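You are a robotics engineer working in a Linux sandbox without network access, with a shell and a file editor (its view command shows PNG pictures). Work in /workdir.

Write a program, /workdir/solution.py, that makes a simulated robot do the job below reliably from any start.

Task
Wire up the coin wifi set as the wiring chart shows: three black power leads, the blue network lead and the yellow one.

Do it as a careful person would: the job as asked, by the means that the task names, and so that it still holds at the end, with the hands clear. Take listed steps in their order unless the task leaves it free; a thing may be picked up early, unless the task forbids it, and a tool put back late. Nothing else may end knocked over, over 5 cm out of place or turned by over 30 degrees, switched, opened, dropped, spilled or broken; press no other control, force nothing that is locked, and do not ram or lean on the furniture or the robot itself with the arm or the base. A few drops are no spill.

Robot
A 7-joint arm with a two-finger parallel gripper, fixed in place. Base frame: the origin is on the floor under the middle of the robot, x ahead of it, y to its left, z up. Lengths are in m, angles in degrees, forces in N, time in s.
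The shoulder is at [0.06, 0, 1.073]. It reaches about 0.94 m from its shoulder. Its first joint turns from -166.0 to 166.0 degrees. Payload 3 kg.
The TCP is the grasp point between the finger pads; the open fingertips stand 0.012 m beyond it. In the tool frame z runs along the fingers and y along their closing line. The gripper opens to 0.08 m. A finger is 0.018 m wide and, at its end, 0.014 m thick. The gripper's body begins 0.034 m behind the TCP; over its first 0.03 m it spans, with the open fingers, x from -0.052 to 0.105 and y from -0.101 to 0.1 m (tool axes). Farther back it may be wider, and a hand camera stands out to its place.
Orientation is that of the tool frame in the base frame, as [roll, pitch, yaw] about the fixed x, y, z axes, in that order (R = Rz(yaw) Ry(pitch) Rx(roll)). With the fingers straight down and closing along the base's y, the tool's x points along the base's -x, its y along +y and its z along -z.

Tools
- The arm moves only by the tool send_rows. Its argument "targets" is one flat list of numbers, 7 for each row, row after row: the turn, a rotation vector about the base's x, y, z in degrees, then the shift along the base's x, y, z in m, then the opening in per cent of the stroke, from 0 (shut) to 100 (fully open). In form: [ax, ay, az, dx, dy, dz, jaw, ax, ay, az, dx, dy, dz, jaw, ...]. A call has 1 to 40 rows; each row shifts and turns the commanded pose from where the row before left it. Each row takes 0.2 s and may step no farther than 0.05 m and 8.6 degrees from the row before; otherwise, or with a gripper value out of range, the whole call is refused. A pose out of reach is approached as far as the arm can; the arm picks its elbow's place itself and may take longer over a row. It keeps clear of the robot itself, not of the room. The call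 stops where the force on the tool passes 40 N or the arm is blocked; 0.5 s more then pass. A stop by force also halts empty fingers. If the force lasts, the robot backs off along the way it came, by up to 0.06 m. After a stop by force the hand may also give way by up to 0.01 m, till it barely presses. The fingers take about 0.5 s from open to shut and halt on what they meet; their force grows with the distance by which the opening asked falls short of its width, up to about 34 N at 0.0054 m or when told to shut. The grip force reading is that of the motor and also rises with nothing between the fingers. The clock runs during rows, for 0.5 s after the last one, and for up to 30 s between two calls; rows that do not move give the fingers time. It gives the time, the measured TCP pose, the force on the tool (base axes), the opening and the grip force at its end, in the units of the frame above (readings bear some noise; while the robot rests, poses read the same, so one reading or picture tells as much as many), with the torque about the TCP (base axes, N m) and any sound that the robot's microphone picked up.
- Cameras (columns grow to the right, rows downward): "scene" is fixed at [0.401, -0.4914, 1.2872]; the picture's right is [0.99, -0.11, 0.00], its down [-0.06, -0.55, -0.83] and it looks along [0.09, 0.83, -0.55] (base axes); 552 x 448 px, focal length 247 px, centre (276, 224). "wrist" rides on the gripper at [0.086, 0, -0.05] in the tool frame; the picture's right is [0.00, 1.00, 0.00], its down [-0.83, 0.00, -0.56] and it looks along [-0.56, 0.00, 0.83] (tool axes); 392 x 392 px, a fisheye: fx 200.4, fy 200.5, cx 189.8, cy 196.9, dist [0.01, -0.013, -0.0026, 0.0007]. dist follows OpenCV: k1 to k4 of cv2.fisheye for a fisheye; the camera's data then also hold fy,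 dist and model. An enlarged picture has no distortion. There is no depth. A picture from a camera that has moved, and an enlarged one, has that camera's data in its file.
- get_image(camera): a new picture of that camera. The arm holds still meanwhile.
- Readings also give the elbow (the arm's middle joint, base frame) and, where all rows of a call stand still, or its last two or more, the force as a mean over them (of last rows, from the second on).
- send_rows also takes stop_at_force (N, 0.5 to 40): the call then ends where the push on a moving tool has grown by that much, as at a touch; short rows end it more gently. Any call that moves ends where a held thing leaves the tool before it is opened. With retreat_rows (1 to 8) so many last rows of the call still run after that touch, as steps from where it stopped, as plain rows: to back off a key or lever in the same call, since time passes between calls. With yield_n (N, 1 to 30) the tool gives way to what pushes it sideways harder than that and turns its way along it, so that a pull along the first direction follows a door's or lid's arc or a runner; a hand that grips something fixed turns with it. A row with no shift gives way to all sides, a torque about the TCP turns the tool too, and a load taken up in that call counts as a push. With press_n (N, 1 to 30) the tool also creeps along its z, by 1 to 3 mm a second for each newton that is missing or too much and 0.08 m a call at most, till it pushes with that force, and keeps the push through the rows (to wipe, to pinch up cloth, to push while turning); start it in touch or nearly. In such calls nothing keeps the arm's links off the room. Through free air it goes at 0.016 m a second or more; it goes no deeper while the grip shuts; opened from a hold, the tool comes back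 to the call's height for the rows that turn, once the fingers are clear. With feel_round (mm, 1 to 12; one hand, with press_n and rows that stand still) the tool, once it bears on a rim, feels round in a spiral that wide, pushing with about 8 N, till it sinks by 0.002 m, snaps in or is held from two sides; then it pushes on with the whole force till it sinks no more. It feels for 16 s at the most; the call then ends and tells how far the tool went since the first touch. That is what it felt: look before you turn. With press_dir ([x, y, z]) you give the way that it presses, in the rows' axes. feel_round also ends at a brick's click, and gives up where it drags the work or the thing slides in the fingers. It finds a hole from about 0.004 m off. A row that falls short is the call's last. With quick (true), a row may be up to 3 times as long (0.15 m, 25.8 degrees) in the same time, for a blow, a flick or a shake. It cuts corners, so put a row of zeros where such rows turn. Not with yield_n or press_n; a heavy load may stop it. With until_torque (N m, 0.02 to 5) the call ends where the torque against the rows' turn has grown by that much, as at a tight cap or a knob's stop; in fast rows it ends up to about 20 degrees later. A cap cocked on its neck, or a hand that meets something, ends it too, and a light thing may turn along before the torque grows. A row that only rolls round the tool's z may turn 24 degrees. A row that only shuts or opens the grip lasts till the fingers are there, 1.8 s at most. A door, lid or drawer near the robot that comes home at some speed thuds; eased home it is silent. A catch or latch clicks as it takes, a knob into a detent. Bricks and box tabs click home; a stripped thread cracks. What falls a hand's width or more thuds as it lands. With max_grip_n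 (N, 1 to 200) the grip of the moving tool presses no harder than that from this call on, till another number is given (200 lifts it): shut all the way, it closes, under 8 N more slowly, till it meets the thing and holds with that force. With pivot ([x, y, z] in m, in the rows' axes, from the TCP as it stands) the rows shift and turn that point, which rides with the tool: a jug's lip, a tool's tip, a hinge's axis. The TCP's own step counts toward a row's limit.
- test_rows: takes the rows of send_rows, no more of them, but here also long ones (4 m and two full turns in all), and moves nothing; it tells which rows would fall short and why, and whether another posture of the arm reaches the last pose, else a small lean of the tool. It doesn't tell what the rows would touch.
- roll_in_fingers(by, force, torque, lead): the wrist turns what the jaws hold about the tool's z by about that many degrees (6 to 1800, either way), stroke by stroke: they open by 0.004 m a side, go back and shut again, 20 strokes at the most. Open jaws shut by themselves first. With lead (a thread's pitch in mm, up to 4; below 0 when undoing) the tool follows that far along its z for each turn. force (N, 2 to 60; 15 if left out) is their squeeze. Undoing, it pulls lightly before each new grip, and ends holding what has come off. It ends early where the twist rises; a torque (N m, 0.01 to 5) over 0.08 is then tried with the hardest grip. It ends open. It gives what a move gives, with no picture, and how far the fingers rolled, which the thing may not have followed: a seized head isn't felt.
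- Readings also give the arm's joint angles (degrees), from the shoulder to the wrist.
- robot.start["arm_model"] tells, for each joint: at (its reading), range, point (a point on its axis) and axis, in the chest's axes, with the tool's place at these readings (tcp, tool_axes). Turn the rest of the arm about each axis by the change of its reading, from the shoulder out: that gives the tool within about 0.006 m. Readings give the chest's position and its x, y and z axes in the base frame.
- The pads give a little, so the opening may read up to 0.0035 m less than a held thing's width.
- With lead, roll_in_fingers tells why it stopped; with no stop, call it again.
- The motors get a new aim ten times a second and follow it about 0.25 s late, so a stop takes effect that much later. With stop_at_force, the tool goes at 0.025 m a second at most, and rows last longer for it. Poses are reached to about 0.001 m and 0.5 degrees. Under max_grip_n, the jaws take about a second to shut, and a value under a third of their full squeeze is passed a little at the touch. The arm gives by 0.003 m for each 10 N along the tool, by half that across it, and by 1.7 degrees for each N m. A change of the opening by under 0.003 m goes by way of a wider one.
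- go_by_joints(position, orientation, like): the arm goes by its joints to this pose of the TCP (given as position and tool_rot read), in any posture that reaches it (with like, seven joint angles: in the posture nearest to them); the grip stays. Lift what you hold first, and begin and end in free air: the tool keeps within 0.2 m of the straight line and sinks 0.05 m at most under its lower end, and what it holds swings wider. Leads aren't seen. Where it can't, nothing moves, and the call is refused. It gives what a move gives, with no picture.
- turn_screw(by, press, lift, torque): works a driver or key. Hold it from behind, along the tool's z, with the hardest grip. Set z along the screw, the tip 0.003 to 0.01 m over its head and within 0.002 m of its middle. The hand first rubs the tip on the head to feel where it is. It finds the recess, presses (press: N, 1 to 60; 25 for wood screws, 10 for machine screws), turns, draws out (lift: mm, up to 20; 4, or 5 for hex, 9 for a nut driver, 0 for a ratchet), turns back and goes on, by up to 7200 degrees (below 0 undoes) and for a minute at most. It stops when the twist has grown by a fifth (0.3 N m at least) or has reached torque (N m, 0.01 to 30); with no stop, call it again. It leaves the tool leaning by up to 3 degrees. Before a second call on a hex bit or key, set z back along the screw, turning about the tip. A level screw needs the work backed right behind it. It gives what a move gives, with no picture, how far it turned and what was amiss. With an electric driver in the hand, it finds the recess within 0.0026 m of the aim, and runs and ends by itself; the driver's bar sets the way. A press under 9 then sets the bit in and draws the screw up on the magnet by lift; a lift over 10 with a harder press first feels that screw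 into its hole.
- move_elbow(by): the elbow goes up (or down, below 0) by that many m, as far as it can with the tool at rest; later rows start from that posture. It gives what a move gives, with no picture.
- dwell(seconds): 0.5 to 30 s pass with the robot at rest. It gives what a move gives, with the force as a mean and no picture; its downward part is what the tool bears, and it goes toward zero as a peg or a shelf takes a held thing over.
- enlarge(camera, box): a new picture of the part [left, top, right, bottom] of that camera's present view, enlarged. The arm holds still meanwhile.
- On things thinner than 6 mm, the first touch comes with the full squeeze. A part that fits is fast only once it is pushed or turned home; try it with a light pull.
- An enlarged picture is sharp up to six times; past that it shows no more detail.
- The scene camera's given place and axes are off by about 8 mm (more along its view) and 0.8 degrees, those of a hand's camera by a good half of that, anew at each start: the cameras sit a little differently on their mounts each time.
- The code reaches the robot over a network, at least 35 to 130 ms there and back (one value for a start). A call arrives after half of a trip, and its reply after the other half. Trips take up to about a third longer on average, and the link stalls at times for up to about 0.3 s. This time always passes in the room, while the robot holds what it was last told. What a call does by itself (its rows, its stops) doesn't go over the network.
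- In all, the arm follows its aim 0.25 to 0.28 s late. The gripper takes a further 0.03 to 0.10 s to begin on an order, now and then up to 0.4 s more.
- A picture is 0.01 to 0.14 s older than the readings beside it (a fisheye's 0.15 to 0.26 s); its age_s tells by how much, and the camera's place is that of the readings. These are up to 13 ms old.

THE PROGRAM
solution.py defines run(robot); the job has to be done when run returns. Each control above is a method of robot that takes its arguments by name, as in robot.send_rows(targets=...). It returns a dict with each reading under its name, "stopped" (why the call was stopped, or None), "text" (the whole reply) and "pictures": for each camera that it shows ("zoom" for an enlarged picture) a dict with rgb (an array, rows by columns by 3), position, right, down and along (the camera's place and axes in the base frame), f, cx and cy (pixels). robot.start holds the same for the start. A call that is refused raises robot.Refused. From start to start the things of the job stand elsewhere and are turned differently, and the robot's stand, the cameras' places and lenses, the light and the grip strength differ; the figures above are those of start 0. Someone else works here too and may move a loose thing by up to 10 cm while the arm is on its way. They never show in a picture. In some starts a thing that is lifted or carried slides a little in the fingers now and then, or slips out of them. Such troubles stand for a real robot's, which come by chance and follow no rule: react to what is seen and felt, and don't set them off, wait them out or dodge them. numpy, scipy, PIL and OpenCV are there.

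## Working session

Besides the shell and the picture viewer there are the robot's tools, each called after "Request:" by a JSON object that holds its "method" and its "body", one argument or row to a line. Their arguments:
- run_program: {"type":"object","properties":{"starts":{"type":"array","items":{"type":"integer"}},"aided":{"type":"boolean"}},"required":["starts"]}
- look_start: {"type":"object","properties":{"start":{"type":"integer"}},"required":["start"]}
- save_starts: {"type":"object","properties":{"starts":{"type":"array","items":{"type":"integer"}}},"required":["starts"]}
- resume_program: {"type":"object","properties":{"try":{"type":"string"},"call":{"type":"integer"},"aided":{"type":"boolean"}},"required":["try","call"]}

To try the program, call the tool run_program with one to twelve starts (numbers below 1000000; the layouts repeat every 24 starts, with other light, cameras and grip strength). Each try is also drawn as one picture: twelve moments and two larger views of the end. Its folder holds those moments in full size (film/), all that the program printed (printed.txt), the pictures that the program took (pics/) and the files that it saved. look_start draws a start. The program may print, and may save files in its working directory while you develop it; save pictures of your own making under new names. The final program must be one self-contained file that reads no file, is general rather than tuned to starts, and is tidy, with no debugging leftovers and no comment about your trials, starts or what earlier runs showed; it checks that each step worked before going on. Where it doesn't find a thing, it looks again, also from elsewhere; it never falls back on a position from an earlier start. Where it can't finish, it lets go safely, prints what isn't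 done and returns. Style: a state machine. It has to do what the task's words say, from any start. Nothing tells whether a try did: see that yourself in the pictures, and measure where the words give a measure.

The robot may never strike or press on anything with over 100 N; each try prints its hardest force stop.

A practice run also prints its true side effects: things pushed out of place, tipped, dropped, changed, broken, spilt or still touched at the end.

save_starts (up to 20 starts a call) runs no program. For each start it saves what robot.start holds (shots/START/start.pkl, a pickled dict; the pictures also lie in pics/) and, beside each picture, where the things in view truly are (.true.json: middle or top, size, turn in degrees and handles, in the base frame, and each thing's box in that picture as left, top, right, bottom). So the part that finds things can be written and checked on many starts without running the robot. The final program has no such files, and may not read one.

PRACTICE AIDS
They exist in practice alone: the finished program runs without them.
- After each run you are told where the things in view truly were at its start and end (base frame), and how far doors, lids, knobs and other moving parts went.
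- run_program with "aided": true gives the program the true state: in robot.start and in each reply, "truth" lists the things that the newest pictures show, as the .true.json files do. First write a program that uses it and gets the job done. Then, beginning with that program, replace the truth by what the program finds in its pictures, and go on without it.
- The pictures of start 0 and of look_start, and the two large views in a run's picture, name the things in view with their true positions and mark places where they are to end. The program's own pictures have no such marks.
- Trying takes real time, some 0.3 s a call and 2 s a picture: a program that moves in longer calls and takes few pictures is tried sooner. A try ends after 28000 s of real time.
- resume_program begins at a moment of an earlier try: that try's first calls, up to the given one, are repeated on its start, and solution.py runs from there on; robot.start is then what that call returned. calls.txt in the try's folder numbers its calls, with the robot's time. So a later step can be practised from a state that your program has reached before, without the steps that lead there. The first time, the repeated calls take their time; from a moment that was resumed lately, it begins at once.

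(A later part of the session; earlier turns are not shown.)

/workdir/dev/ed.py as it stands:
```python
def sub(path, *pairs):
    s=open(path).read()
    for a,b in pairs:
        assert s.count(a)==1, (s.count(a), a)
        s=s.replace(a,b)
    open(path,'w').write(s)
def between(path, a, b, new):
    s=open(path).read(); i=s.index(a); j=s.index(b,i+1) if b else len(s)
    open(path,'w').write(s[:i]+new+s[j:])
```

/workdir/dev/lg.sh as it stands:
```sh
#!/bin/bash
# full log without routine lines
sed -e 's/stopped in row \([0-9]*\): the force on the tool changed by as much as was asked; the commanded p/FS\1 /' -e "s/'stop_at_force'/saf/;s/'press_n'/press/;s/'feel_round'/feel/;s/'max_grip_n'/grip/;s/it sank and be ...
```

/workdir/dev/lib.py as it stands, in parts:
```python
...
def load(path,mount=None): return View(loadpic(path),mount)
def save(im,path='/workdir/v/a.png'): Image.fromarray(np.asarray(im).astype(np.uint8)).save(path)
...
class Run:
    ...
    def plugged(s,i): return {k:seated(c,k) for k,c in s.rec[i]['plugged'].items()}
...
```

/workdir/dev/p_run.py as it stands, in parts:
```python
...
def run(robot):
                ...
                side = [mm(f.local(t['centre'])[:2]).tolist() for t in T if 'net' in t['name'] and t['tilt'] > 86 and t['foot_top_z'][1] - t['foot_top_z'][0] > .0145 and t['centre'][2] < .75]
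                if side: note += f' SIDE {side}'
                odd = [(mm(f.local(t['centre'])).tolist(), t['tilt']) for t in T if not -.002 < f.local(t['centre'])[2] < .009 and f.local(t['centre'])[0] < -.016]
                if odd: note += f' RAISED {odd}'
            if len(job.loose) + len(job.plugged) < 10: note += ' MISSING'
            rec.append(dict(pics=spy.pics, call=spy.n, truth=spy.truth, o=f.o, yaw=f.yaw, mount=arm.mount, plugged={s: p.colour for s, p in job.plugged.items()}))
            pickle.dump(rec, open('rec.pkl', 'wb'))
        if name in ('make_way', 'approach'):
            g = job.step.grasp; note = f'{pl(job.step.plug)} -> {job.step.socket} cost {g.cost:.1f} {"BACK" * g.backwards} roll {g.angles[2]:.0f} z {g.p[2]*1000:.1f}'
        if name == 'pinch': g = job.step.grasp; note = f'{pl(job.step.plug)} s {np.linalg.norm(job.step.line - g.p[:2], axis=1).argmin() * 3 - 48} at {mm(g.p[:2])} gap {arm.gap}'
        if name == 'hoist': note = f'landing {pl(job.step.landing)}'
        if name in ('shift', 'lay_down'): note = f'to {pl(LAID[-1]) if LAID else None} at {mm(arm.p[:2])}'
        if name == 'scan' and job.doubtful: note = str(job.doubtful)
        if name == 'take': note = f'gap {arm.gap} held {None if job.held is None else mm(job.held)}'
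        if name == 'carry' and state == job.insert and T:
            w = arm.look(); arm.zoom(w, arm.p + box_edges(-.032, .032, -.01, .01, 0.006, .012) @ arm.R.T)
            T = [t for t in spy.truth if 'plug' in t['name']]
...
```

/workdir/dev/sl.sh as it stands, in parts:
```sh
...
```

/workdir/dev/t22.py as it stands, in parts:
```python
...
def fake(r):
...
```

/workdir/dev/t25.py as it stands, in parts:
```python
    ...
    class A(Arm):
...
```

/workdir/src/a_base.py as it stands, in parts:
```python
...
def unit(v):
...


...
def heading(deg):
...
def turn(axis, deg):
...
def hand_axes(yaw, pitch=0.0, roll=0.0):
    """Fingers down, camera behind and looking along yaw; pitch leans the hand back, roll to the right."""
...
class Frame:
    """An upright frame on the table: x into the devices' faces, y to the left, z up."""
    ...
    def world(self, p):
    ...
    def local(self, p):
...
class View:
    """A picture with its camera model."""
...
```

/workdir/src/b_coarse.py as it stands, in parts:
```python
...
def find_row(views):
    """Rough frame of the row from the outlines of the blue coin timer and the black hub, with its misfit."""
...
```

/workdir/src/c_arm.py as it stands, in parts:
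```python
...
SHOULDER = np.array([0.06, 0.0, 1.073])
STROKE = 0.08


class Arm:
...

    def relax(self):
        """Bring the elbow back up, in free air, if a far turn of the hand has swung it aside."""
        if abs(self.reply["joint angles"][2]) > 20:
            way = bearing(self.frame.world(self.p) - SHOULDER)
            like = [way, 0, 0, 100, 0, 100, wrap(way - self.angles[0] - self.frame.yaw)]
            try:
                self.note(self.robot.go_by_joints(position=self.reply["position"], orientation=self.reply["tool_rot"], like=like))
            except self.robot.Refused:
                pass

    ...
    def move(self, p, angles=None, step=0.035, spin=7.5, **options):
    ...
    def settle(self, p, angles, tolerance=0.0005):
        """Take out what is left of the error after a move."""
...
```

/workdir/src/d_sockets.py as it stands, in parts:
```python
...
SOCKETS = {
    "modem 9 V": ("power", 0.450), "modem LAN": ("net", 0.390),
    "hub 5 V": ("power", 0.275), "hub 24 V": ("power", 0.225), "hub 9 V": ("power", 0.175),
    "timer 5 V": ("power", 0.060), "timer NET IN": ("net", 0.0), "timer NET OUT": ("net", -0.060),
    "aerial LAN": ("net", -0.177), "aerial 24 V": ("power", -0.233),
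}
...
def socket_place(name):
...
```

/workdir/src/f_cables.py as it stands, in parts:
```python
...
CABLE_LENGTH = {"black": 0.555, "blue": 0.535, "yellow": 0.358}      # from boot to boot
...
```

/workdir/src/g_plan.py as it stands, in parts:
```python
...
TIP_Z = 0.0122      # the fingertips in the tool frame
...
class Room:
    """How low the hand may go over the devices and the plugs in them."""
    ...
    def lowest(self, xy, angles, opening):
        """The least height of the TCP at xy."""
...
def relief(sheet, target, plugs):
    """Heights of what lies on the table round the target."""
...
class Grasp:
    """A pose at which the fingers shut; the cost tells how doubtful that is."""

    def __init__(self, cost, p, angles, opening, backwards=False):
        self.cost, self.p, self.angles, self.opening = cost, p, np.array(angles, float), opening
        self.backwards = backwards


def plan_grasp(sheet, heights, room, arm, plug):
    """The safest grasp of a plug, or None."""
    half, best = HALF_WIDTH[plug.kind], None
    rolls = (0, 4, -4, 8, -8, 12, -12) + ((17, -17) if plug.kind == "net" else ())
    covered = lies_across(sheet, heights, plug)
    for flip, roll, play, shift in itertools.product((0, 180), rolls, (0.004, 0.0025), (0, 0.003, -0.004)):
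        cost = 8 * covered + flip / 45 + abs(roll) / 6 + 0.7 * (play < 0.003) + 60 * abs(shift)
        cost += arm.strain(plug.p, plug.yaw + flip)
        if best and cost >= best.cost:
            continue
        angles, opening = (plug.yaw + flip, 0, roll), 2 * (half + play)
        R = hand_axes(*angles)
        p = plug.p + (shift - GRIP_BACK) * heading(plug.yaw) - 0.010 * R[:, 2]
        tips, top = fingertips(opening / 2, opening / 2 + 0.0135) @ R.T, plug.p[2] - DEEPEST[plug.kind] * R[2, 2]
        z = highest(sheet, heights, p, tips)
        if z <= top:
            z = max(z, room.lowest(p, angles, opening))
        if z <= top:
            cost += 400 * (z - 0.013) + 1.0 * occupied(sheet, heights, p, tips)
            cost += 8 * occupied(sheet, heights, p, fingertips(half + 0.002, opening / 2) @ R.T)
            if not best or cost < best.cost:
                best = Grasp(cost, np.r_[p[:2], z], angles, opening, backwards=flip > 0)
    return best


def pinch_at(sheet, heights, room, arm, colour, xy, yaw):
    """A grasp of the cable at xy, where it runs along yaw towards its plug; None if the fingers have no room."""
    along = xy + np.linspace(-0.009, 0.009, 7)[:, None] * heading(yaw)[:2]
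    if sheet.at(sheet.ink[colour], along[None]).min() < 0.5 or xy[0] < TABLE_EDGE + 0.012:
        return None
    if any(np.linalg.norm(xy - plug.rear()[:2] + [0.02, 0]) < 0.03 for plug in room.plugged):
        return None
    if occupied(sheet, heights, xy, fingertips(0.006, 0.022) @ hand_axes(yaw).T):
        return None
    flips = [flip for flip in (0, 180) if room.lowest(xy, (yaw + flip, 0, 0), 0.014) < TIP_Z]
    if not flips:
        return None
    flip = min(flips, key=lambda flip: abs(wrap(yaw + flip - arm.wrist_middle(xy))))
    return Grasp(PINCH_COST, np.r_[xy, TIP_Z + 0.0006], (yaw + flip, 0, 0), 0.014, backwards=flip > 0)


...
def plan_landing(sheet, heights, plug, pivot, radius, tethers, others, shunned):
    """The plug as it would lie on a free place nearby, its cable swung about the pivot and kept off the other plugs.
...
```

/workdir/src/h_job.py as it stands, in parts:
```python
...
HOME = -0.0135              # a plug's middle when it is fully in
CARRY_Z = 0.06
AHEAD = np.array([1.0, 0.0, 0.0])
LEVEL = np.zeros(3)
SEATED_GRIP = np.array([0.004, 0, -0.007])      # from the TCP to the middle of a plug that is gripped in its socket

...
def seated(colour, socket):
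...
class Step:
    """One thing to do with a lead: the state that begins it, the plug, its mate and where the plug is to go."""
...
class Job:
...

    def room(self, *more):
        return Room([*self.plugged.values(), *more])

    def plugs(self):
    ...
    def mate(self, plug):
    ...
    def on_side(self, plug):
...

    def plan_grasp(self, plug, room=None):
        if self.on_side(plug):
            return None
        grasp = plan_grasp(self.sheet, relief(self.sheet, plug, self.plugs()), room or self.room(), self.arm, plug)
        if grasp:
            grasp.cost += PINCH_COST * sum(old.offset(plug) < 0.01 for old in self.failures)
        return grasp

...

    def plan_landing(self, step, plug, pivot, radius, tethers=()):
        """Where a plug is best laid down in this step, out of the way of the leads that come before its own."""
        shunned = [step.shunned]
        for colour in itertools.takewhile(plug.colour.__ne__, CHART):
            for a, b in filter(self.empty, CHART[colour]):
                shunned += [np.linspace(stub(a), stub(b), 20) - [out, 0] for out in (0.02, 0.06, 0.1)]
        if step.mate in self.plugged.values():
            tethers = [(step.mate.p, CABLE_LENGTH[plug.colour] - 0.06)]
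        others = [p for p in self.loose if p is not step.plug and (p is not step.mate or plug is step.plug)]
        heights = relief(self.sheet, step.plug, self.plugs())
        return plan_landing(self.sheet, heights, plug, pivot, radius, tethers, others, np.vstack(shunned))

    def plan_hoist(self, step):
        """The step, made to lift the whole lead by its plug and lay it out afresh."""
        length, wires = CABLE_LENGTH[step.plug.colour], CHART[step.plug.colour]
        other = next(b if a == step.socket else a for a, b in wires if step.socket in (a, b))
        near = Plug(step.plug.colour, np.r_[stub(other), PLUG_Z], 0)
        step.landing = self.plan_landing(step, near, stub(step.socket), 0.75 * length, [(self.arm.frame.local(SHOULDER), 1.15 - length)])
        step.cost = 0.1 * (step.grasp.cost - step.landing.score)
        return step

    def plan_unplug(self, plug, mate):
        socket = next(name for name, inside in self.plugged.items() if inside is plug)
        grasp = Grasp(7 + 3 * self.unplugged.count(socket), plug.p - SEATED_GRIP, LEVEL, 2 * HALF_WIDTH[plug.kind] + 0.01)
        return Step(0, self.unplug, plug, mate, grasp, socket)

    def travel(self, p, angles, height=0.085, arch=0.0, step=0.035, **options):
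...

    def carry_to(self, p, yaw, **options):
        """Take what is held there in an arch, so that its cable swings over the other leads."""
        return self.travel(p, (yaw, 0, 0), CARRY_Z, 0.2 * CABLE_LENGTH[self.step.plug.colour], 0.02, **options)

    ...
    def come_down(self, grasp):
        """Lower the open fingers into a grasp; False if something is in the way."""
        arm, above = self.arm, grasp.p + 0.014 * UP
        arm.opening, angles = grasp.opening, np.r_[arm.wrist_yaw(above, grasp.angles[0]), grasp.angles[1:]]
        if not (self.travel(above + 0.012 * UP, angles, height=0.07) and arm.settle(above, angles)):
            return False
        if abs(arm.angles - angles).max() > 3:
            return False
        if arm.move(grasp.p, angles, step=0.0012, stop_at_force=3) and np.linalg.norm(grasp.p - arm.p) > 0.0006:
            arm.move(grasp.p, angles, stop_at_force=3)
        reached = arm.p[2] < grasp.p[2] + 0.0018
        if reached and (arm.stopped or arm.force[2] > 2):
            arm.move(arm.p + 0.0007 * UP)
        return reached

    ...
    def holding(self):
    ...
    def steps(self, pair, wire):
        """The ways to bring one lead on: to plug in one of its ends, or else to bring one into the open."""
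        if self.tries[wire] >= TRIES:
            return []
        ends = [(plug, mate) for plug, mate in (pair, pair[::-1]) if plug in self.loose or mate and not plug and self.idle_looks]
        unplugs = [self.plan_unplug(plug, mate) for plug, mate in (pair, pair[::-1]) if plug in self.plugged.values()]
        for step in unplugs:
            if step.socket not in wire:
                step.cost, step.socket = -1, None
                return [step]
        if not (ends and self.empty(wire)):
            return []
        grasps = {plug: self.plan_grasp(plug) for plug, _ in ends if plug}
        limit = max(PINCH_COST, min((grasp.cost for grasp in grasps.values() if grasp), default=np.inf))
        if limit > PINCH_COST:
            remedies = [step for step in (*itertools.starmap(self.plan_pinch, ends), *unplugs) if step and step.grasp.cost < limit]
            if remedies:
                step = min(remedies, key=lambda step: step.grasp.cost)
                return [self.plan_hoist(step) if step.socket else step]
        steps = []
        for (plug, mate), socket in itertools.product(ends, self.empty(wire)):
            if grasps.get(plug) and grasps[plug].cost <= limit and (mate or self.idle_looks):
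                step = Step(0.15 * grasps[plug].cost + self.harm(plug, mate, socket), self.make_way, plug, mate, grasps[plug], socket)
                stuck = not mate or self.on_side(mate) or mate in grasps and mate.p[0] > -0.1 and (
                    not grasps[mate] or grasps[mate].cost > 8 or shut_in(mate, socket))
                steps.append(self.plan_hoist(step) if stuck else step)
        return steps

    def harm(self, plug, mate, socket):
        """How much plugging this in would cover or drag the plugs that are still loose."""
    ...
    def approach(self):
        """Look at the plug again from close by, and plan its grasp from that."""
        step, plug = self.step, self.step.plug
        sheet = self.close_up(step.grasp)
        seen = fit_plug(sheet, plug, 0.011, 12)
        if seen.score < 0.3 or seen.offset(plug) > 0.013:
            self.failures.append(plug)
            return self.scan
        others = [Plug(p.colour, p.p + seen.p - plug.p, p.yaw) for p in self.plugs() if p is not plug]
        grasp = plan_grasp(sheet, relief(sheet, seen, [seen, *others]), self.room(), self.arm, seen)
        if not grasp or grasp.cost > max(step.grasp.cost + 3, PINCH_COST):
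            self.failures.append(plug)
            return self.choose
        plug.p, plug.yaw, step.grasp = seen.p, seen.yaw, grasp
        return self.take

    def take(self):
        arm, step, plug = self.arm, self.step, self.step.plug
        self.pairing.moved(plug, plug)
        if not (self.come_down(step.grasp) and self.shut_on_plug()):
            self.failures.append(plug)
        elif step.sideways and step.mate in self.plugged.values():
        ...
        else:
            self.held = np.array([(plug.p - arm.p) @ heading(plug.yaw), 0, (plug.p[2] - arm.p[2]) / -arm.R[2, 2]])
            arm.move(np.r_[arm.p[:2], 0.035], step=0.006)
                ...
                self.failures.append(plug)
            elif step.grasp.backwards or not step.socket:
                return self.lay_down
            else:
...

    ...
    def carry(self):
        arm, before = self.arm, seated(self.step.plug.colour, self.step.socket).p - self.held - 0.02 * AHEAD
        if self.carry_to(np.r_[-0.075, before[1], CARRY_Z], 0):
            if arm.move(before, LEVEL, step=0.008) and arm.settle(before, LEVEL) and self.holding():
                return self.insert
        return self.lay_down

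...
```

View /workdir/v/a.png

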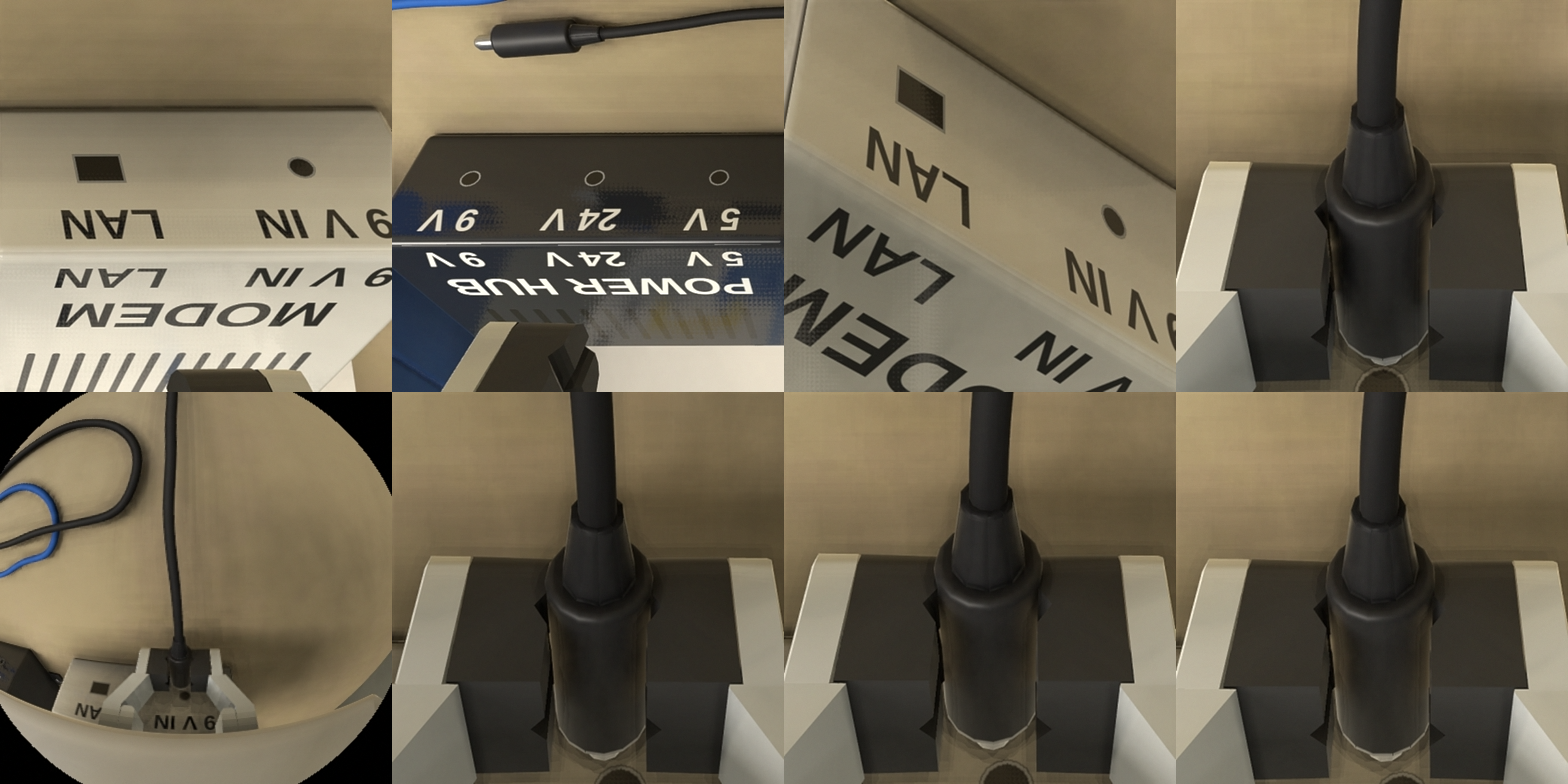

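```bash
cd /workdir && cat > dev/t26.py <<'EOF'
exec(open('/workdir/dev/lib.py').read())
for s in range(24):
    st=pickle.load(open(f'/workdir/shots/{s}/start.pkl','rb'))
    row,mis=find_row([View(p) for p in st['pictures'].values()])
    d=lambda p: np.linalg.norm((row.world(p)-SHOULDER)[:2])
    print(s,row.o[:2].round(3),round(row.yaw,1),round(mis,2),'modem9 %.3f lan %.3f aerial %.3f'%(d([-.0165,.45,0]),d([-.0165,.39,0]),d([-.0165,-.233,0])),'shoulder',row.local(SHOULDER).round(3),st['chest position'])
st=pickle.load(open('/workdir/shots/1/start.pkl','rb')); print(st['arm_model'])
EOF
python3 dev/t26.py
```

```text
0 [0.587 0.43 ] 46.6 0.42 modem9 0.751 lan 0.724 aerial 0.732 shoulder [-0.675  0.088  0.333] [0.0, 0.0001, 1.0729]
1 [0.615 0.498] 47.4 0.4 modem9 0.818 lan 0.792 aerial 0.787 shoulder [-0.742  0.072  0.333] [-0.0, -0.0, 1.0729]
2 [0.591 0.429] 45.6 0.35 modem9 0.758 lan 0.730 aerial 0.731 shoulder [-0.678  0.08   0.333] [-0.0, -0.0001, 1.073]
3 [0.402 0.459] 44.2 0.37 modem9 0.770 lan 0.729 aerial 0.567 shoulder [-0.565 -0.09   0.333] [0.0001, -0.0002, 1.0729]
4 [0.589 0.438] 44.3 0.35 modem9 0.775 lan 0.747 aerial 0.728 shoulder [-0.684  0.056  0.333] [-0.0001, 0.0, 1.073]
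5 [0.589 0.437] 44.5 0.35 modem9 0.774 lan 0.745 aerial 0.728 shoulder [-0.684  0.058  0.333] [-0.0001, 0.0, 1.073]
6 [0.567 0.512] 47.3 0.41 modem9 0.822 lan 0.793 aerial 0.749 shoulder [-0.72   0.025  0.333] [0.0, -0.0001, 1.0729]
7 [0.425 0.476] 46.7 0.45 modem9 0.773 lan 0.735 aerial 0.605 shoulder [-0.597 -0.061  0.333] [-0.0, 0.0, 1.0731]
8 [ 0.614 -0.057] -2.9 0.43 modem9 0.685 lan 0.650 aerial 0.600 shoulder [-0.556  0.028  0.333] [-0.0001, -0.0002, 1.0731]
9 [0.485 0.465] 46.7 0.42 modem9 0.766 lan 0.732 aerial 0.653 shoulder [-0.63  -0.009  0.333] [0.0001, 0.0001, 1.0728]
10 [0.517 0.426] 46.7 0.4 modem9 0.732 lan 0.701 aerial 0.666 shoulder [-0.624  0.04   0.333] [0.0001, 0.0, 1.0729]
11 [0.519 0.363] 42.3 0.37 modem9 0.699 lan 0.666 aerial 0.630 shoulder [-0.584  0.041  0.333] [0.0, 0.0001, 1.0731]
12 [0.447 0.499] 44.8 0.39 modem9 0.808 lan 0.770 aerial 0.628 shoulder [-0.626 -0.081  0.333] [0.0001, -0.0, 1.0729]
13 [0.589 0.424] 44.8 0.39 modem9 0.759 lan 0.731 aerial 0.724 shoulder [-0.674  0.071  0.333] [0.0, -0.0002, 1.073]
14 [0.577 0.501] 47.4 0.37 modem9 0.812 lan 0.784 aerial 0.754 shoulder [-0.719  0.042  0.333] [-0.0001, -0.0, 1.0731]
15 [0.472 0.463] 43.9 0.35 modem9 0.781 lan 0.745 aerial 0.629 shoulder [-0.618 -0.049  0.333] [0.0, 0.0001, 1.0731]
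16 [0.489 0.483] 42.2 0.42 modem9 0.814 lan 0.777 aerial 0.647 shoulder [-0.643 -0.069  0.333] [0.0, -0.0, 1.073]
17 [0.587 0.499] 44.4 0.4 modem9 0.834 lan 0.804 aerial 0.750 shoulder [-0.726  0.012  0.333] [0.0002, 0.0, 1.0728]
18 [0.461 0.494] 46.2 0.31 modem9 0.797 lan 0.760 aerial 0.644 shoulder [-0.635 -0.053  0.333] [0.0001, 0.0001, 1.0731]
19 [0.491 0.457] 45.4 0.29 modem9 0.768 lan 0.734 aerial 0.650 shoulder [-0.628 -0.015  0.333] [0.0001, 0.0002, 1.0728]
20 [0.483 0.46 ] 43.6 0.32 modem9 0.781 lan 0.745 aerial 0.636 shoulder [-0.623 -0.042  0.333] [0.0001, 0.0001, 1.0731]
21 [0.567 0.398] 45.9 0.31 modem9 0.720 lan 0.692 aerial 0.699 shoulder [-0.638  0.087  0.333] [-0.0001, 0.0, 1.0729]
22 [0.619 0.089] 0.5 0.45 modem9 0.762 lan 0.721 aerial 0.563 shoulder [-0.56  -0.085  0.333] [-0.0001, -0.0001, 1.0734]
23 [0.626 0.466] 45.8 0.29 modem9 0.801 lan 0.776 aerial 0.778 shoulder [-0.728  0.082  0.333] [0.0001, -0.0, 1.0729]
{'at': [52.38, -24.78, 42.81, 142.41, 19.65, 57.86, 81.66], 'range': [[-164.0, 164.0], [-99.0, 99.0], [-164.0, 164.0], [6.0, 174.0], [-164.0, 164.0], [-33.0, 179.0], [-209.0, 119.0]], 'point': [[0.06, 0.0, 0.0], [0.06, 0.0, 0.0], [-0.0208, -0.1049, 0.2869], [-0.0317, -0.0271, 0.3123], [-0.0062, 0.3395, 0.1738], [-0.0062, 0.3395, 0.1738], [0.0065, 0.4266, 0.0668]], 'axis': [[0.0, 0.0, 1.0], [-0.7921, 0.6104, 0.0], [-0.2558, -0.3319, 0.908], [-0.9577, -0.0409, -0.2848], [0.1224, 0.8379, -0.5319], [-0.9895, 0.1445, -0.0001], [0.0001, 0.0, -1.0]], 'slides': [False, False, False, False, False, False, False], 'tcp': [0.0065, 0.4266, -0.0332], 'tool_axes': [[-1.0, -0.0005, -0.0001], [-0.0005, 1.0, 0.0], [0.0001, 0.0, -1.0]]}
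```

```bash
cd /workdir && dev/sl.sh 018_start26; dev/sl.sh 018_start28; dev/sl.sh 018_start29
```

```text
== 018_start26
49 bla(-183,44,59|0.47) -> aerial 24 V cost 3.1  roll 0 z 16.6
88 bla(-221,276,-78|0.61) -> modem 9 V cost 0.1 
126 bla(-40,129,-78|0.72) -> hub 5 V cost 2.7  roll 8 z 16.4
165 bla(-87,162,-77|0.64) -> timer 5 V cost 2.0  roll 4 z 16.4
202 bla(-216,62,56|0.47) -> hub 24 V cost 2.4  roll 0 z 16.6
241 approach > choose bla(-256,225,-86|0.57) -> hub 9 V cost 2.4  roll 0 z 16.6
254 pinch > shift bla(-256,225,-86|0.57) s 18 at [-259.9  270.3] gap 0.0036
260 shift > scan to bla(-210,210,-73|-1.58) at [-221.9  249.8]
278 bla(-207,199,-75|0.64) -> hub 9 V cost 0.1 
315 blu(-136,302,-68|0.88) -> modem LAN cost 0.1 
356 blu(-171,287,-72|0.84) -> timer NET IN cost 0.1 
376 held [4.7, 0.1, -6.8] 90
399 yel(-133,146,58|0.99) -> timer NET OUT cost 0.1 
415 held [4.5, -0.1, -8.0] 90
438 yel(-164,169,72|0.95) -> aerial LAN cost 0.1 
476 572s/736 finish > None 
== 018_start28
48 bla(-173,63,95|0.58) -> aerial 24 V cost 0.1 
91 bla(-207,132,-109|0.65) -> modem 9 V cost 0.1 
134 bla(-42,196,-70|0.72) -> hub 5 V cost 2.9  roll 8 z 16.4
153 held [6.6, 0.1, -11.4] 90
176 yel(-99,57,102|0.95) -> None cost 1.7  roll -4 z 15.5
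184 take > lay_down gap 0.0146 held [  1.2   0.  -10.3]
189 lay_down > scan to yel(-140,40,115|-2.29) at [-140.2   41. ]
206 bla(-80,183,-71|0.68) -> timer 5 V cost 2.0  roll 4 z 16.4
248 bla(-209,56,78|0.55) -> hub 24 V cost 0.1 
290 bla(-244,147,-103|0.63) -> hub 9 V cost 0.1 
330 blu(-116,306,-87|0.83) -> modem LAN cost 0.1 
348 held [4.7, 0.2, -8.1] 90
371 blu(-156,304,-87|0.82) -> timer NET IN cost 0.1 
    392 send {press: 18, feel: 4} [-15.    0.1  33.1] F [ 1.1 -0.  -0.6] 0.0142 stopped in row 10: sank  snap
414 yel(-141,42,114|0.91) -> timer NET OUT cost 0.3 
423 take > scan gap 0.0796 held [ 1.4  0.  -7.6]
448 pinch > shift yel(-141,41,115|0.91) s 18 at [-122.7    0.2] gap 0.0039
454 shift > scan to yel(-210,-50,159|-0.91) at [-169.4  -64. ]
473 yel(-212,-48,160|0.79) -> timer NET OUT cost 0.1 
482 take > hoist gap 0.0145 held [ 2.1  0.  -6.9]
488 hoist > carry landing yel(-130,-310,-101|-0.65)
518 yel(-121,-308,-62|0.73) -> aerial LAN cost 0.1 
535 held [5.0, 0.1, -7.7] 94
554 667s/804 finish > None 
== 018_start29
48 bla(-214,109,-98|0.67) -> modem 9 V cost 0.1 
91 bla(-185,12,109|0.60) -> aerial 24 V cost 0.1 
130 bla(-91,136,-113|0.72) -> hub 5 V cost 1.5  roll 4 z 14.8
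    149 send {press: 18, feel: 4} [-16.  274.9  33.9] F [-0.1 -0.1  0.1] 0.0106 stopped in row 10: sank  snap
171 bla(-253,117,-91|0.64) -> hub 9 V cost 0.1 
213 bla(-142,-19,98|0.55) -> hub 24 V cost 0.1 
254 yel(-74,50,91|0.96) -> None cost 3.8  roll -4 z 18.3
264 take > lay_down gap 0.0141 held [  1.7   0.  -12.9]
269 lay_down > scan to yel(-230,-40,149|-1.97) at [-230.7  -40.7]
288 bla(-41,121,-71|0.76) -> timer 5 V cost 2.7  roll 8 z 16.4
329 blu(-138,171,-107|0.96) -> modem LAN cost 0.1 
369 blu(-177,183,-106|0.93) -> timer NET IN cost 0.1 
409 yel(-231,-40,150|0.78) -> timer NET OUT cost 0.1 
417 take > hoist gap 0.014 held [ 1.4  0.  -7.7]
423 hoist > carry landing yel(-130,-310,-101|-0.65)
456 yel(-108,-328,-64|0.76) -> aerial LAN cost 0.1 
490 615s/762 finish > None 
```

```bash
cd /workdir && dev/lg.sh 018_start28 | sed -n '/^414/,/^423/p' | cut -c1-200; python3 dev/t25.py 018_start25 118:2:-156:267:-86:black 018_start28 2>/dev/null; python3 dev/t25.py 018_start25 118:2:-156:267:-86:black; cp v/a.png v/c1.png; grep -a sort_out runs/018_start28/log.txt | cut -d' ' -f1 | tr '\n' ' '; python3 dev/t25.py 018_start28 410:2:-141:42:114:yellow; cp v/a.png v/c2.png; grep -a sort_out runs/018_start26/log.txt | cut -d' ' -f1 | tr '\n' ' '; python3 dev/t25.py 018_start26 237:2:-256:225:-86:black; python3 -c "
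from PIL import Image; import numpy as np
Image.fromarray(np.vstack([np.array(Image.open(f'/workdir/v/{n}.png')) for n in ('c1','c2','a')])).save('/workdir/v/a.png')"
```

```text
414 492s/605 approach > take yel(-141,42,114|0.91) -> timer NET OUT cost 0.3  roll 0 z 13.2
       420 send {saf: 3} [-139.1   35.7   15.3] F [-0.4  0.2  0.5] 0.0235 FS12 o 
423 505s/618 take > scan gap 0.0796 held [ 1.4  0.  -7.6]
bla(-156,268,-86|0.68) (np.float64(0.07999997243285234), array([-86.2359,   0.    ,   0.    ]), array([-0.1562,  0.2695,  0.0132]))
bla(-156,268,-86|0.68) (np.float64(0.07999997243285234), array([-86.2359,   0.    ,   0.    ]), array([-0.1562,  0.2695,  0.0132]))
44 87 130 172 202 244 286 326 367 410 436 468 514 554 yel(-141,42,114|0.97) (np.float64(0.3199999724328537), array([114.3591,   0.    ,   0.    ]), array([-0.1385,  0.0361,  0.0132]))
45 84 122 161 198 237 274 311 352 395 434 476 bla(-256,225,-86|0.64) (np.float64(10.440000176727773), array([-85.9983,   0.    ,   0.    ]), array([-0.2566,  0.2267,  0.0166]))Traceback (most recent call last):
  File "<string>", line 3, in <module>
    Image.fromarray(np.vstack([np.array(Image.open(f'/workdir/v/{n}.png')) for n in ('c1','c2','a')])).save('/workdir/v/a.png')
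                    ~~~~~~~~~^^^^^^^^^^^^^^^^^^^^^^^^^^^^^^^^^^^^^^^^^^^^^^^^^^^^^^^^^^^^^^^^^^^^^^^^
    return _nx.concatenate(arrs, 0, dtype=dtype, casting=casting)
           ~~~~~~~~~~~~~~~^^^^^^^^^^^^^^^^^^^^^^^^^^^^^^^^^^^^^^^
ValueError: all the input array dimensions except for the concatenation axis must match exactly, but along dimension 1, the array at index 0 has size 1400 and the array at index 2 has size 1404
```

View /workdir/v/a.png

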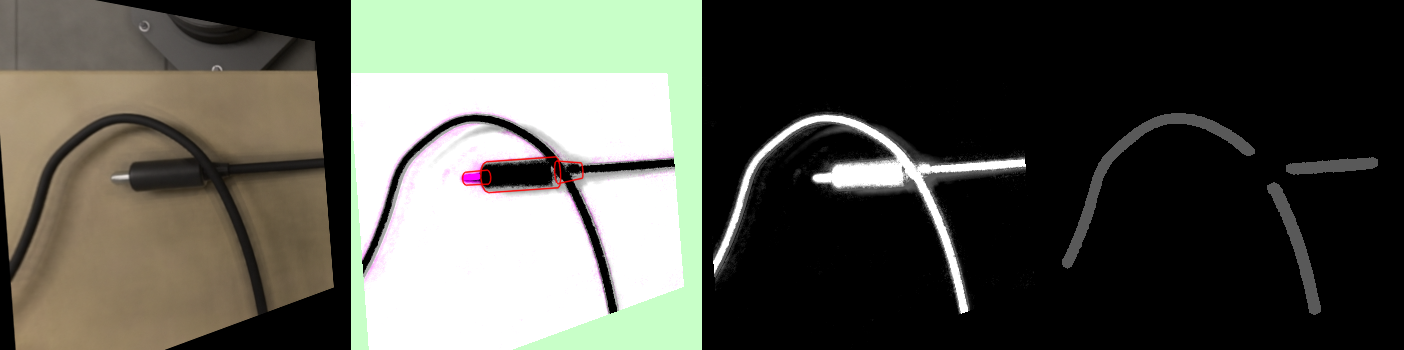

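```bash
cd /workdir && python3 -c "
from PIL import Image; import numpy as np
Image.fromarray(np.vstack([np.array(Image.open(f'/workdir/v/{n}.png'))[:,:1400] for n in ('c1','c2')])).save('/workdir/v/a.png')"
```

```text
(no output)
```

View /workdir/v/a.png

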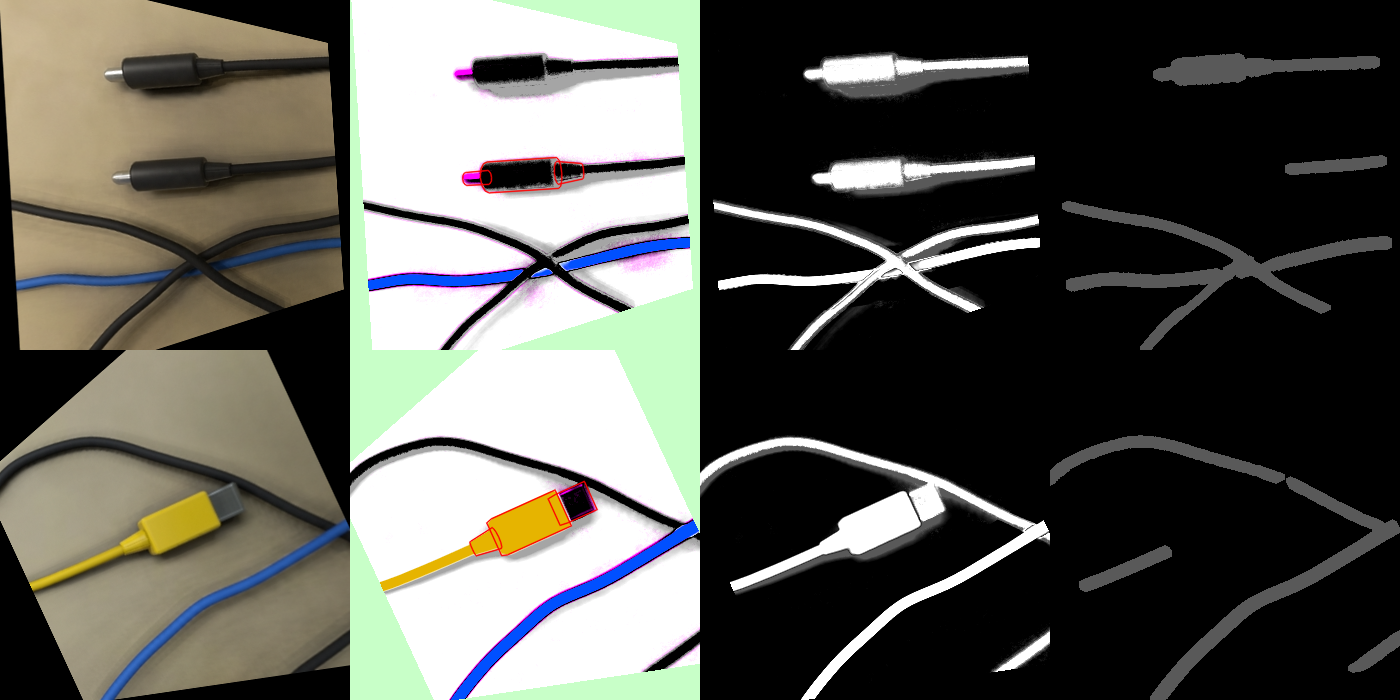

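```bash
cd /workdir && cp -r src old/src_c && cat > dev/tmp.py <<'EOF'
exec(open('/workdir/dev/ed.py').read())
sub('/workdir/src/c_arm.py',
("""STROKE = 0.08
""","""WRIST = 0.207, 0.088                        # from the TCP back along the fingers, and from there towards the shoulder
SPAN = 0.706                                # from the shoulder to the wrist, with the elbow still a little bent
STROKE = 0.08
"""),
("""    def relax(self):""","""    def reaches(self, p, angles):
        along = hand_axes(*angles)[:, 2]
        out = p - WRIST[0] * along - self.frame.local(SHOULDER)
        return np.linalg.norm(out - WRIST[1] * unit(out - (out @ along) * along)) < SPAN

    def relax(self):"""))
sub('/workdir/src/g_plan.py',
("""    \"\"\"A pose at which the fingers shut; the cost tells how doubtful that is.\"\"\"

    def __init__(self, cost, p, angles, opening, backwards=False):
        self.cost, self.p, self.angles, self.opening = cost, p, np.array(angles, float), opening
        self.backwards = backwards
""","""    \"\"\"A pose at which the fingers shut; the cost tells how doubtful that is, and top how high up they would still hold.\"\"\"

    def __init__(self, cost, p, angles, opening, backwards=False, top=0.0):
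        self.cost, self.p, self.angles, self.opening = cost, p, np.array(angles, float), opening
        self.backwards, self.top = backwards, max(top, p[2] + 0.0018)
"""),
("""def plan_grasp(sheet, heights, room, arm, plug):
    \"\"\"The safest grasp of a plug, or None.\"\"\"""","""def plan_grasp(sheet, heights, room, arm, plug, pitch):
    \"\"\"The safest grasp of a plug with the hand leaning back so far, or None.\"\"\""""),
("itertools.product((0, 180), rolls,","itertools.product((0,) if pitch else (0, 180), rolls,"),
("(plug.yaw + flip, 0, roll), 2 *","(plug.yaw + flip, pitch, roll), 2 *"),
("""        if z <= top:
            cost += 400""","""        if z <= top and arm.reaches(np.r_[p[:2], z], angles):
            cost += 400"""),
("opening, backwards=flip > 0)\n    return best","opening, flip > 0, top - 0.0005)\n    return best"),
("""    if not flips:
        return None""","""    if not flips or not arm.reaches(np.r_[xy, TIP_Z], (yaw, 0, 0)):
        return None"""))
sub('/workdir/src/h_job.py',
("""LEVEL = np.zeros(3)
""","""LEANS = [(0, 0), (5, 0), (9, 0), (13, 0), (14, 8), (16, 12), (20, 14)]      # pitch and roll of the hand at ever farther sockets
"""),
("""    def plan_grasp(self, plug, room=None):
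        if self.on_side(plug):
            return None
        grasp = plan_grasp(self.sheet, relief(self.sheet, plug, self.plugs()), room or self.room(), self.arm, plug)
""","""    def pose_at(self, socket, held=SEATED_GRIP):
        \"\"\"The hand's place and angles with a plug in the socket: upright, or leaning towards the shoulder to reach it.\"\"\"
        p = socket_place(socket) + HOME * AHEAD
        side = np.sign(p[1] - self.arm.frame.local(SHOULDER)[1]) * (SOCKETS[socket][0] == "power")
        for pitch, roll in LEANS:
            angles = np.array([0, pitch, side * roll], float)
            if self.arm.reaches(p - SEATED_GRIP, angles):
                break
        return p - turn(AHEAD, angles[2]) @ held, angles

    def pitch_at(self, socket):
        return self.pose_at(socket)[1][1]

    def plan_grasp(self, plug, pitch=0.0):
        if self.on_side(plug):
            return None
        grasp = plan_grasp(self.sheet, relief(self.sheet, plug, self.plugs()), self.room(), self.arm, plug, pitch)
"""),
("""    def room(self, *more):
        return Room([*self.plugged.values(), *more])
""","""    def room(self):
        return Room(self.plugged.values())
"""),
("""    def plan_landing(self, step, plug, pivot, radius, tethers=()):""","""    def plan_landing(self, step, plug, pivot, radius, reach=0.72):"""),
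("""        if step.mate in self.plugged.values():
            tethers = [(step.mate.p, CABLE_LENGTH[plug.colour] - 0.06)]
""","""        tethers = [(self.arm.frame.local(SHOULDER), reach)]
        if step.mate in self.plugged.values():
            tethers.append((step.mate.p, CABLE_LENGTH[plug.colour] - 0.06))
"""),
("0.75 * length, [(self.arm.frame.local(SHOULDER), 1.15 - length)])","0.75 * length, min(1.15 - length, 0.72))"),
("plug.p - SEATED_GRIP, LEVEL, 2 * HALF","*self.pose_at(socket), 2 * HALF"),
("return self.travel(p, (yaw, 0, 0), CARRY_Z, 0.2 * CABLE_LENGTH[self.step.plug.colour], 0.02, **options)",
 "angles, arch = (yaw, self.step.grasp.angles[1], 0), 0.2 * CABLE_LENGTH[self.step.plug.colour]\n        return self.travel(p, angles, CARRY_Z, arch, 0.02)"),
("def carry_to(self, p, yaw, **options):","def carry_to(self, p, yaw):"),
("reached = arm.p[2] < grasp.p[2] + 0.0018","reached = arm.p[2] < grasp.top"),
("""                step = Step(0.15 * grasps[plug].cost + self.harm(plug, mate, socket), self.make_way, plug, mate, grasps[plug], socket)
""","""                pitch = self.pitch_at(socket)
                grasp = self.plan_grasp(plug, pitch) if pitch else None
                if not grasp or grasp.cost > limit + 1:
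                    grasp = grasps[plug]
                cost = 0.15 * grasp.cost + 0.7 * (grasp.angles[1] < pitch) + self.harm(plug, mate, socket)
                step = Step(cost, self.make_way, plug, mate, grasp, socket)
"""),
("self.room(), self.arm, seen)","self.room(), self.arm, seen, step.grasp.angles[1])"),
("(plug.p[2] - arm.p[2]) / -arm.R[2, 2]])","(plug.p[2] - arm.p[2]) / heading(arm.angles[2])[0]])"),
("elif step.grasp.backwards or not step.socket:","elif step.grasp.backwards or not step.socket or step.grasp.angles[1] < self.pitch_at(step.socket):"),
("""        arm, before = self.arm, seated(self.step.plug.colour, self.step.socket).p - self.held - 0.02 * AHEAD
        if self.carry_to(np.r_[-0.075, before[1], CARRY_Z], 0):
            if arm.move(before, LEVEL, step=0.008) and arm.settle(before, LEVEL) and self.holding():
""","""        arm, (before, angles) = self.arm, self.pose_at(self.step.socket, self.held + 0.02 * AHEAD)
        if self.carry_to(np.r_[-0.075, before[1], CARRY_Z], 0):
            if arm.move(before, angles, step=0.008) and arm.settle(before, angles) and self.holding():
"""))
sub('/workdir/dev/p_run.py',("roll {g.angles[2]:.0f} z","{f'PITCH {g.angles[1]:.0f} ' * int(g.angles[1] > 0)}roll {g.angles[2]:.0f} z"))
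sub('/workdir/dev/t25.py',("A(),pg)","A(),pg,0)"))
EOF
python3 dev/tmp.py; grep -n LEVEL src/*.py; dev/build.sh dev/p_run.py; python3 dev/t22.py 018_start25 45 118; python3 - <<'EOF'
exec(open('/workdir/dev/t22.py').read().split("if __name__")[0])
r=Run('018_start25'); job=fake(r)
for dx in (0,.012,.02):
    job.arm.frame=Frame(r.row.o+[0,dx,0],r.row.yaw)
    print({s:job.pose_at(s)[1][1:].tolist() for s in SOCKETS if job.pitch_at(s)})
    p,a=job.pose_at('modem 9 V'); print(p,Room([]).lowest(p,a,.02))
EOF
```

```text
-- 45 bla(-94,214,-86|0.78) bla(-55,217,-86|0.69) bla(-156,267,-87|0.65) bla(-131,30,97|0.58) bla(-170,26,97|0.58) bla(-196,264,-87|0.55) blu(-100,103,-84|0.98) blu(-60,107,-83|0.97) yel(-49,28,103|0.92) yel(-88,19,104|0.89)
   0.90 pinch bla(-94,214,-86|0.78) None 6.6
   5.26 make_way bla(-156,267,-87|0.65) hub 9 V 0.1
   1.41 make_way bla(-156,267,-87|0.65) modem 9 V 0.8
   6.16 make_way bla(-196,264,-87|0.55) hub 9 V 0.1
   2.31 make_way bla(-196,264,-87|0.55) modem 9 V 0.8
   9.04 make_way bla(-131,30,97|0.58) hub 24 V 0.1
   0.32 make_way bla(-131,30,97|0.58) aerial 24 V 0.1
   10.37 make_way bla(-170,26,97|0.58) hub 24 V 0.1
   1.21 make_way bla(-170,26,97|0.58) aerial 24 V 0.1
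   1.29 make_way blu(-100,103,-84|0.98) modem LAN 0.6
   5.16 make_way blu(-100,103,-84|0.98) timer NET IN 1.7
   0.70 make_way blu(-60,107,-83|0.97) modem LAN 2.7
   6.09 make_way blu(-60,107,-83|0.97) timer NET IN 2.7
   1.22 make_way yel(-49,28,103|0.92) timer NET OUT 2.8
   1.22 make_way yel(-49,28,103|0.92) aerial LAN 2.8
   1.00 make_way yel(-88,19,104|0.89) timer NET OUT 2.0
   1.00 make_way yel(-88,19,104|0.89) aerial LAN 2.0
=> bla(-131,30,97|0.58) aerial 24 V None
12.4s
-- 118 bla(-150,152,-96|0.66) bla(-21,194,-31|0.66) bla(-156,267,-87|0.62) bla(-196,264,-87|0.56) bla(-165,-30,83|0.47) blu(-100,103,-84|0.97) blu(-60,107,-84|0.96) yel(-49,28,103|0.92) yel(-88,19,104|0.90)
   1.73 make_way bla(-165,-30,83|0.47) hub 24 V 0.1
   2.64 make_way bla(-150,152,-96|0.66) hub 5 V 0.1
   5.74 make_way bla(-150,152,-96|0.66) timer 5 V 0.1
   5.00 make_way bla(-156,267,-87|0.62) hub 9 V 0.3
   0.45 make_way bla(-156,267,-87|0.62) modem 9 V 1.0
   5.87 make_way bla(-196,264,-87|0.56) hub 9 V 0.1
   1.32 make_way bla(-196,264,-87|0.56) modem 9 V 0.8
   1.29 make_way blu(-100,103,-84|0.97) modem LAN 0.6
   4.74 make_way blu(-100,103,-84|0.97) timer NET IN 1.7
   0.70 make_way blu(-60,107,-84|0.96) modem LAN 2.7
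   5.66 make_way blu(-60,107,-84|0.96) timer NET IN 2.7
   1.22 make_way yel(-49,28,103|0.92) timer NET OUT 2.8
   1.22 make_way yel(-49,28,103|0.92) aerial LAN 2.8
   1.00 make_way yel(-88,19,104|0.90) timer NET OUT 2.0
   1.00 make_way yel(-88,19,104|0.90) aerial LAN 2.0
=> bla(-156,267,-87|0.62) modem 9 V None
11.1s
{'modem 9 V': [13.0, 0.0], 'modem LAN': [5.0, 0.0]}
[-0.0175  0.45    0.032 ] 0.00035811196739544277
{'modem 9 V': [14.0, 8.0], 'modem LAN': [9.0, 0.0]}
[-0.0175  0.449   0.0319] 0.012052386795673262
{'modem 9 V': [16.0, 12.0], 'modem LAN': [9.0, 0.0]}
[-0.0175  0.4485  0.0318] 0.017771012405939
```

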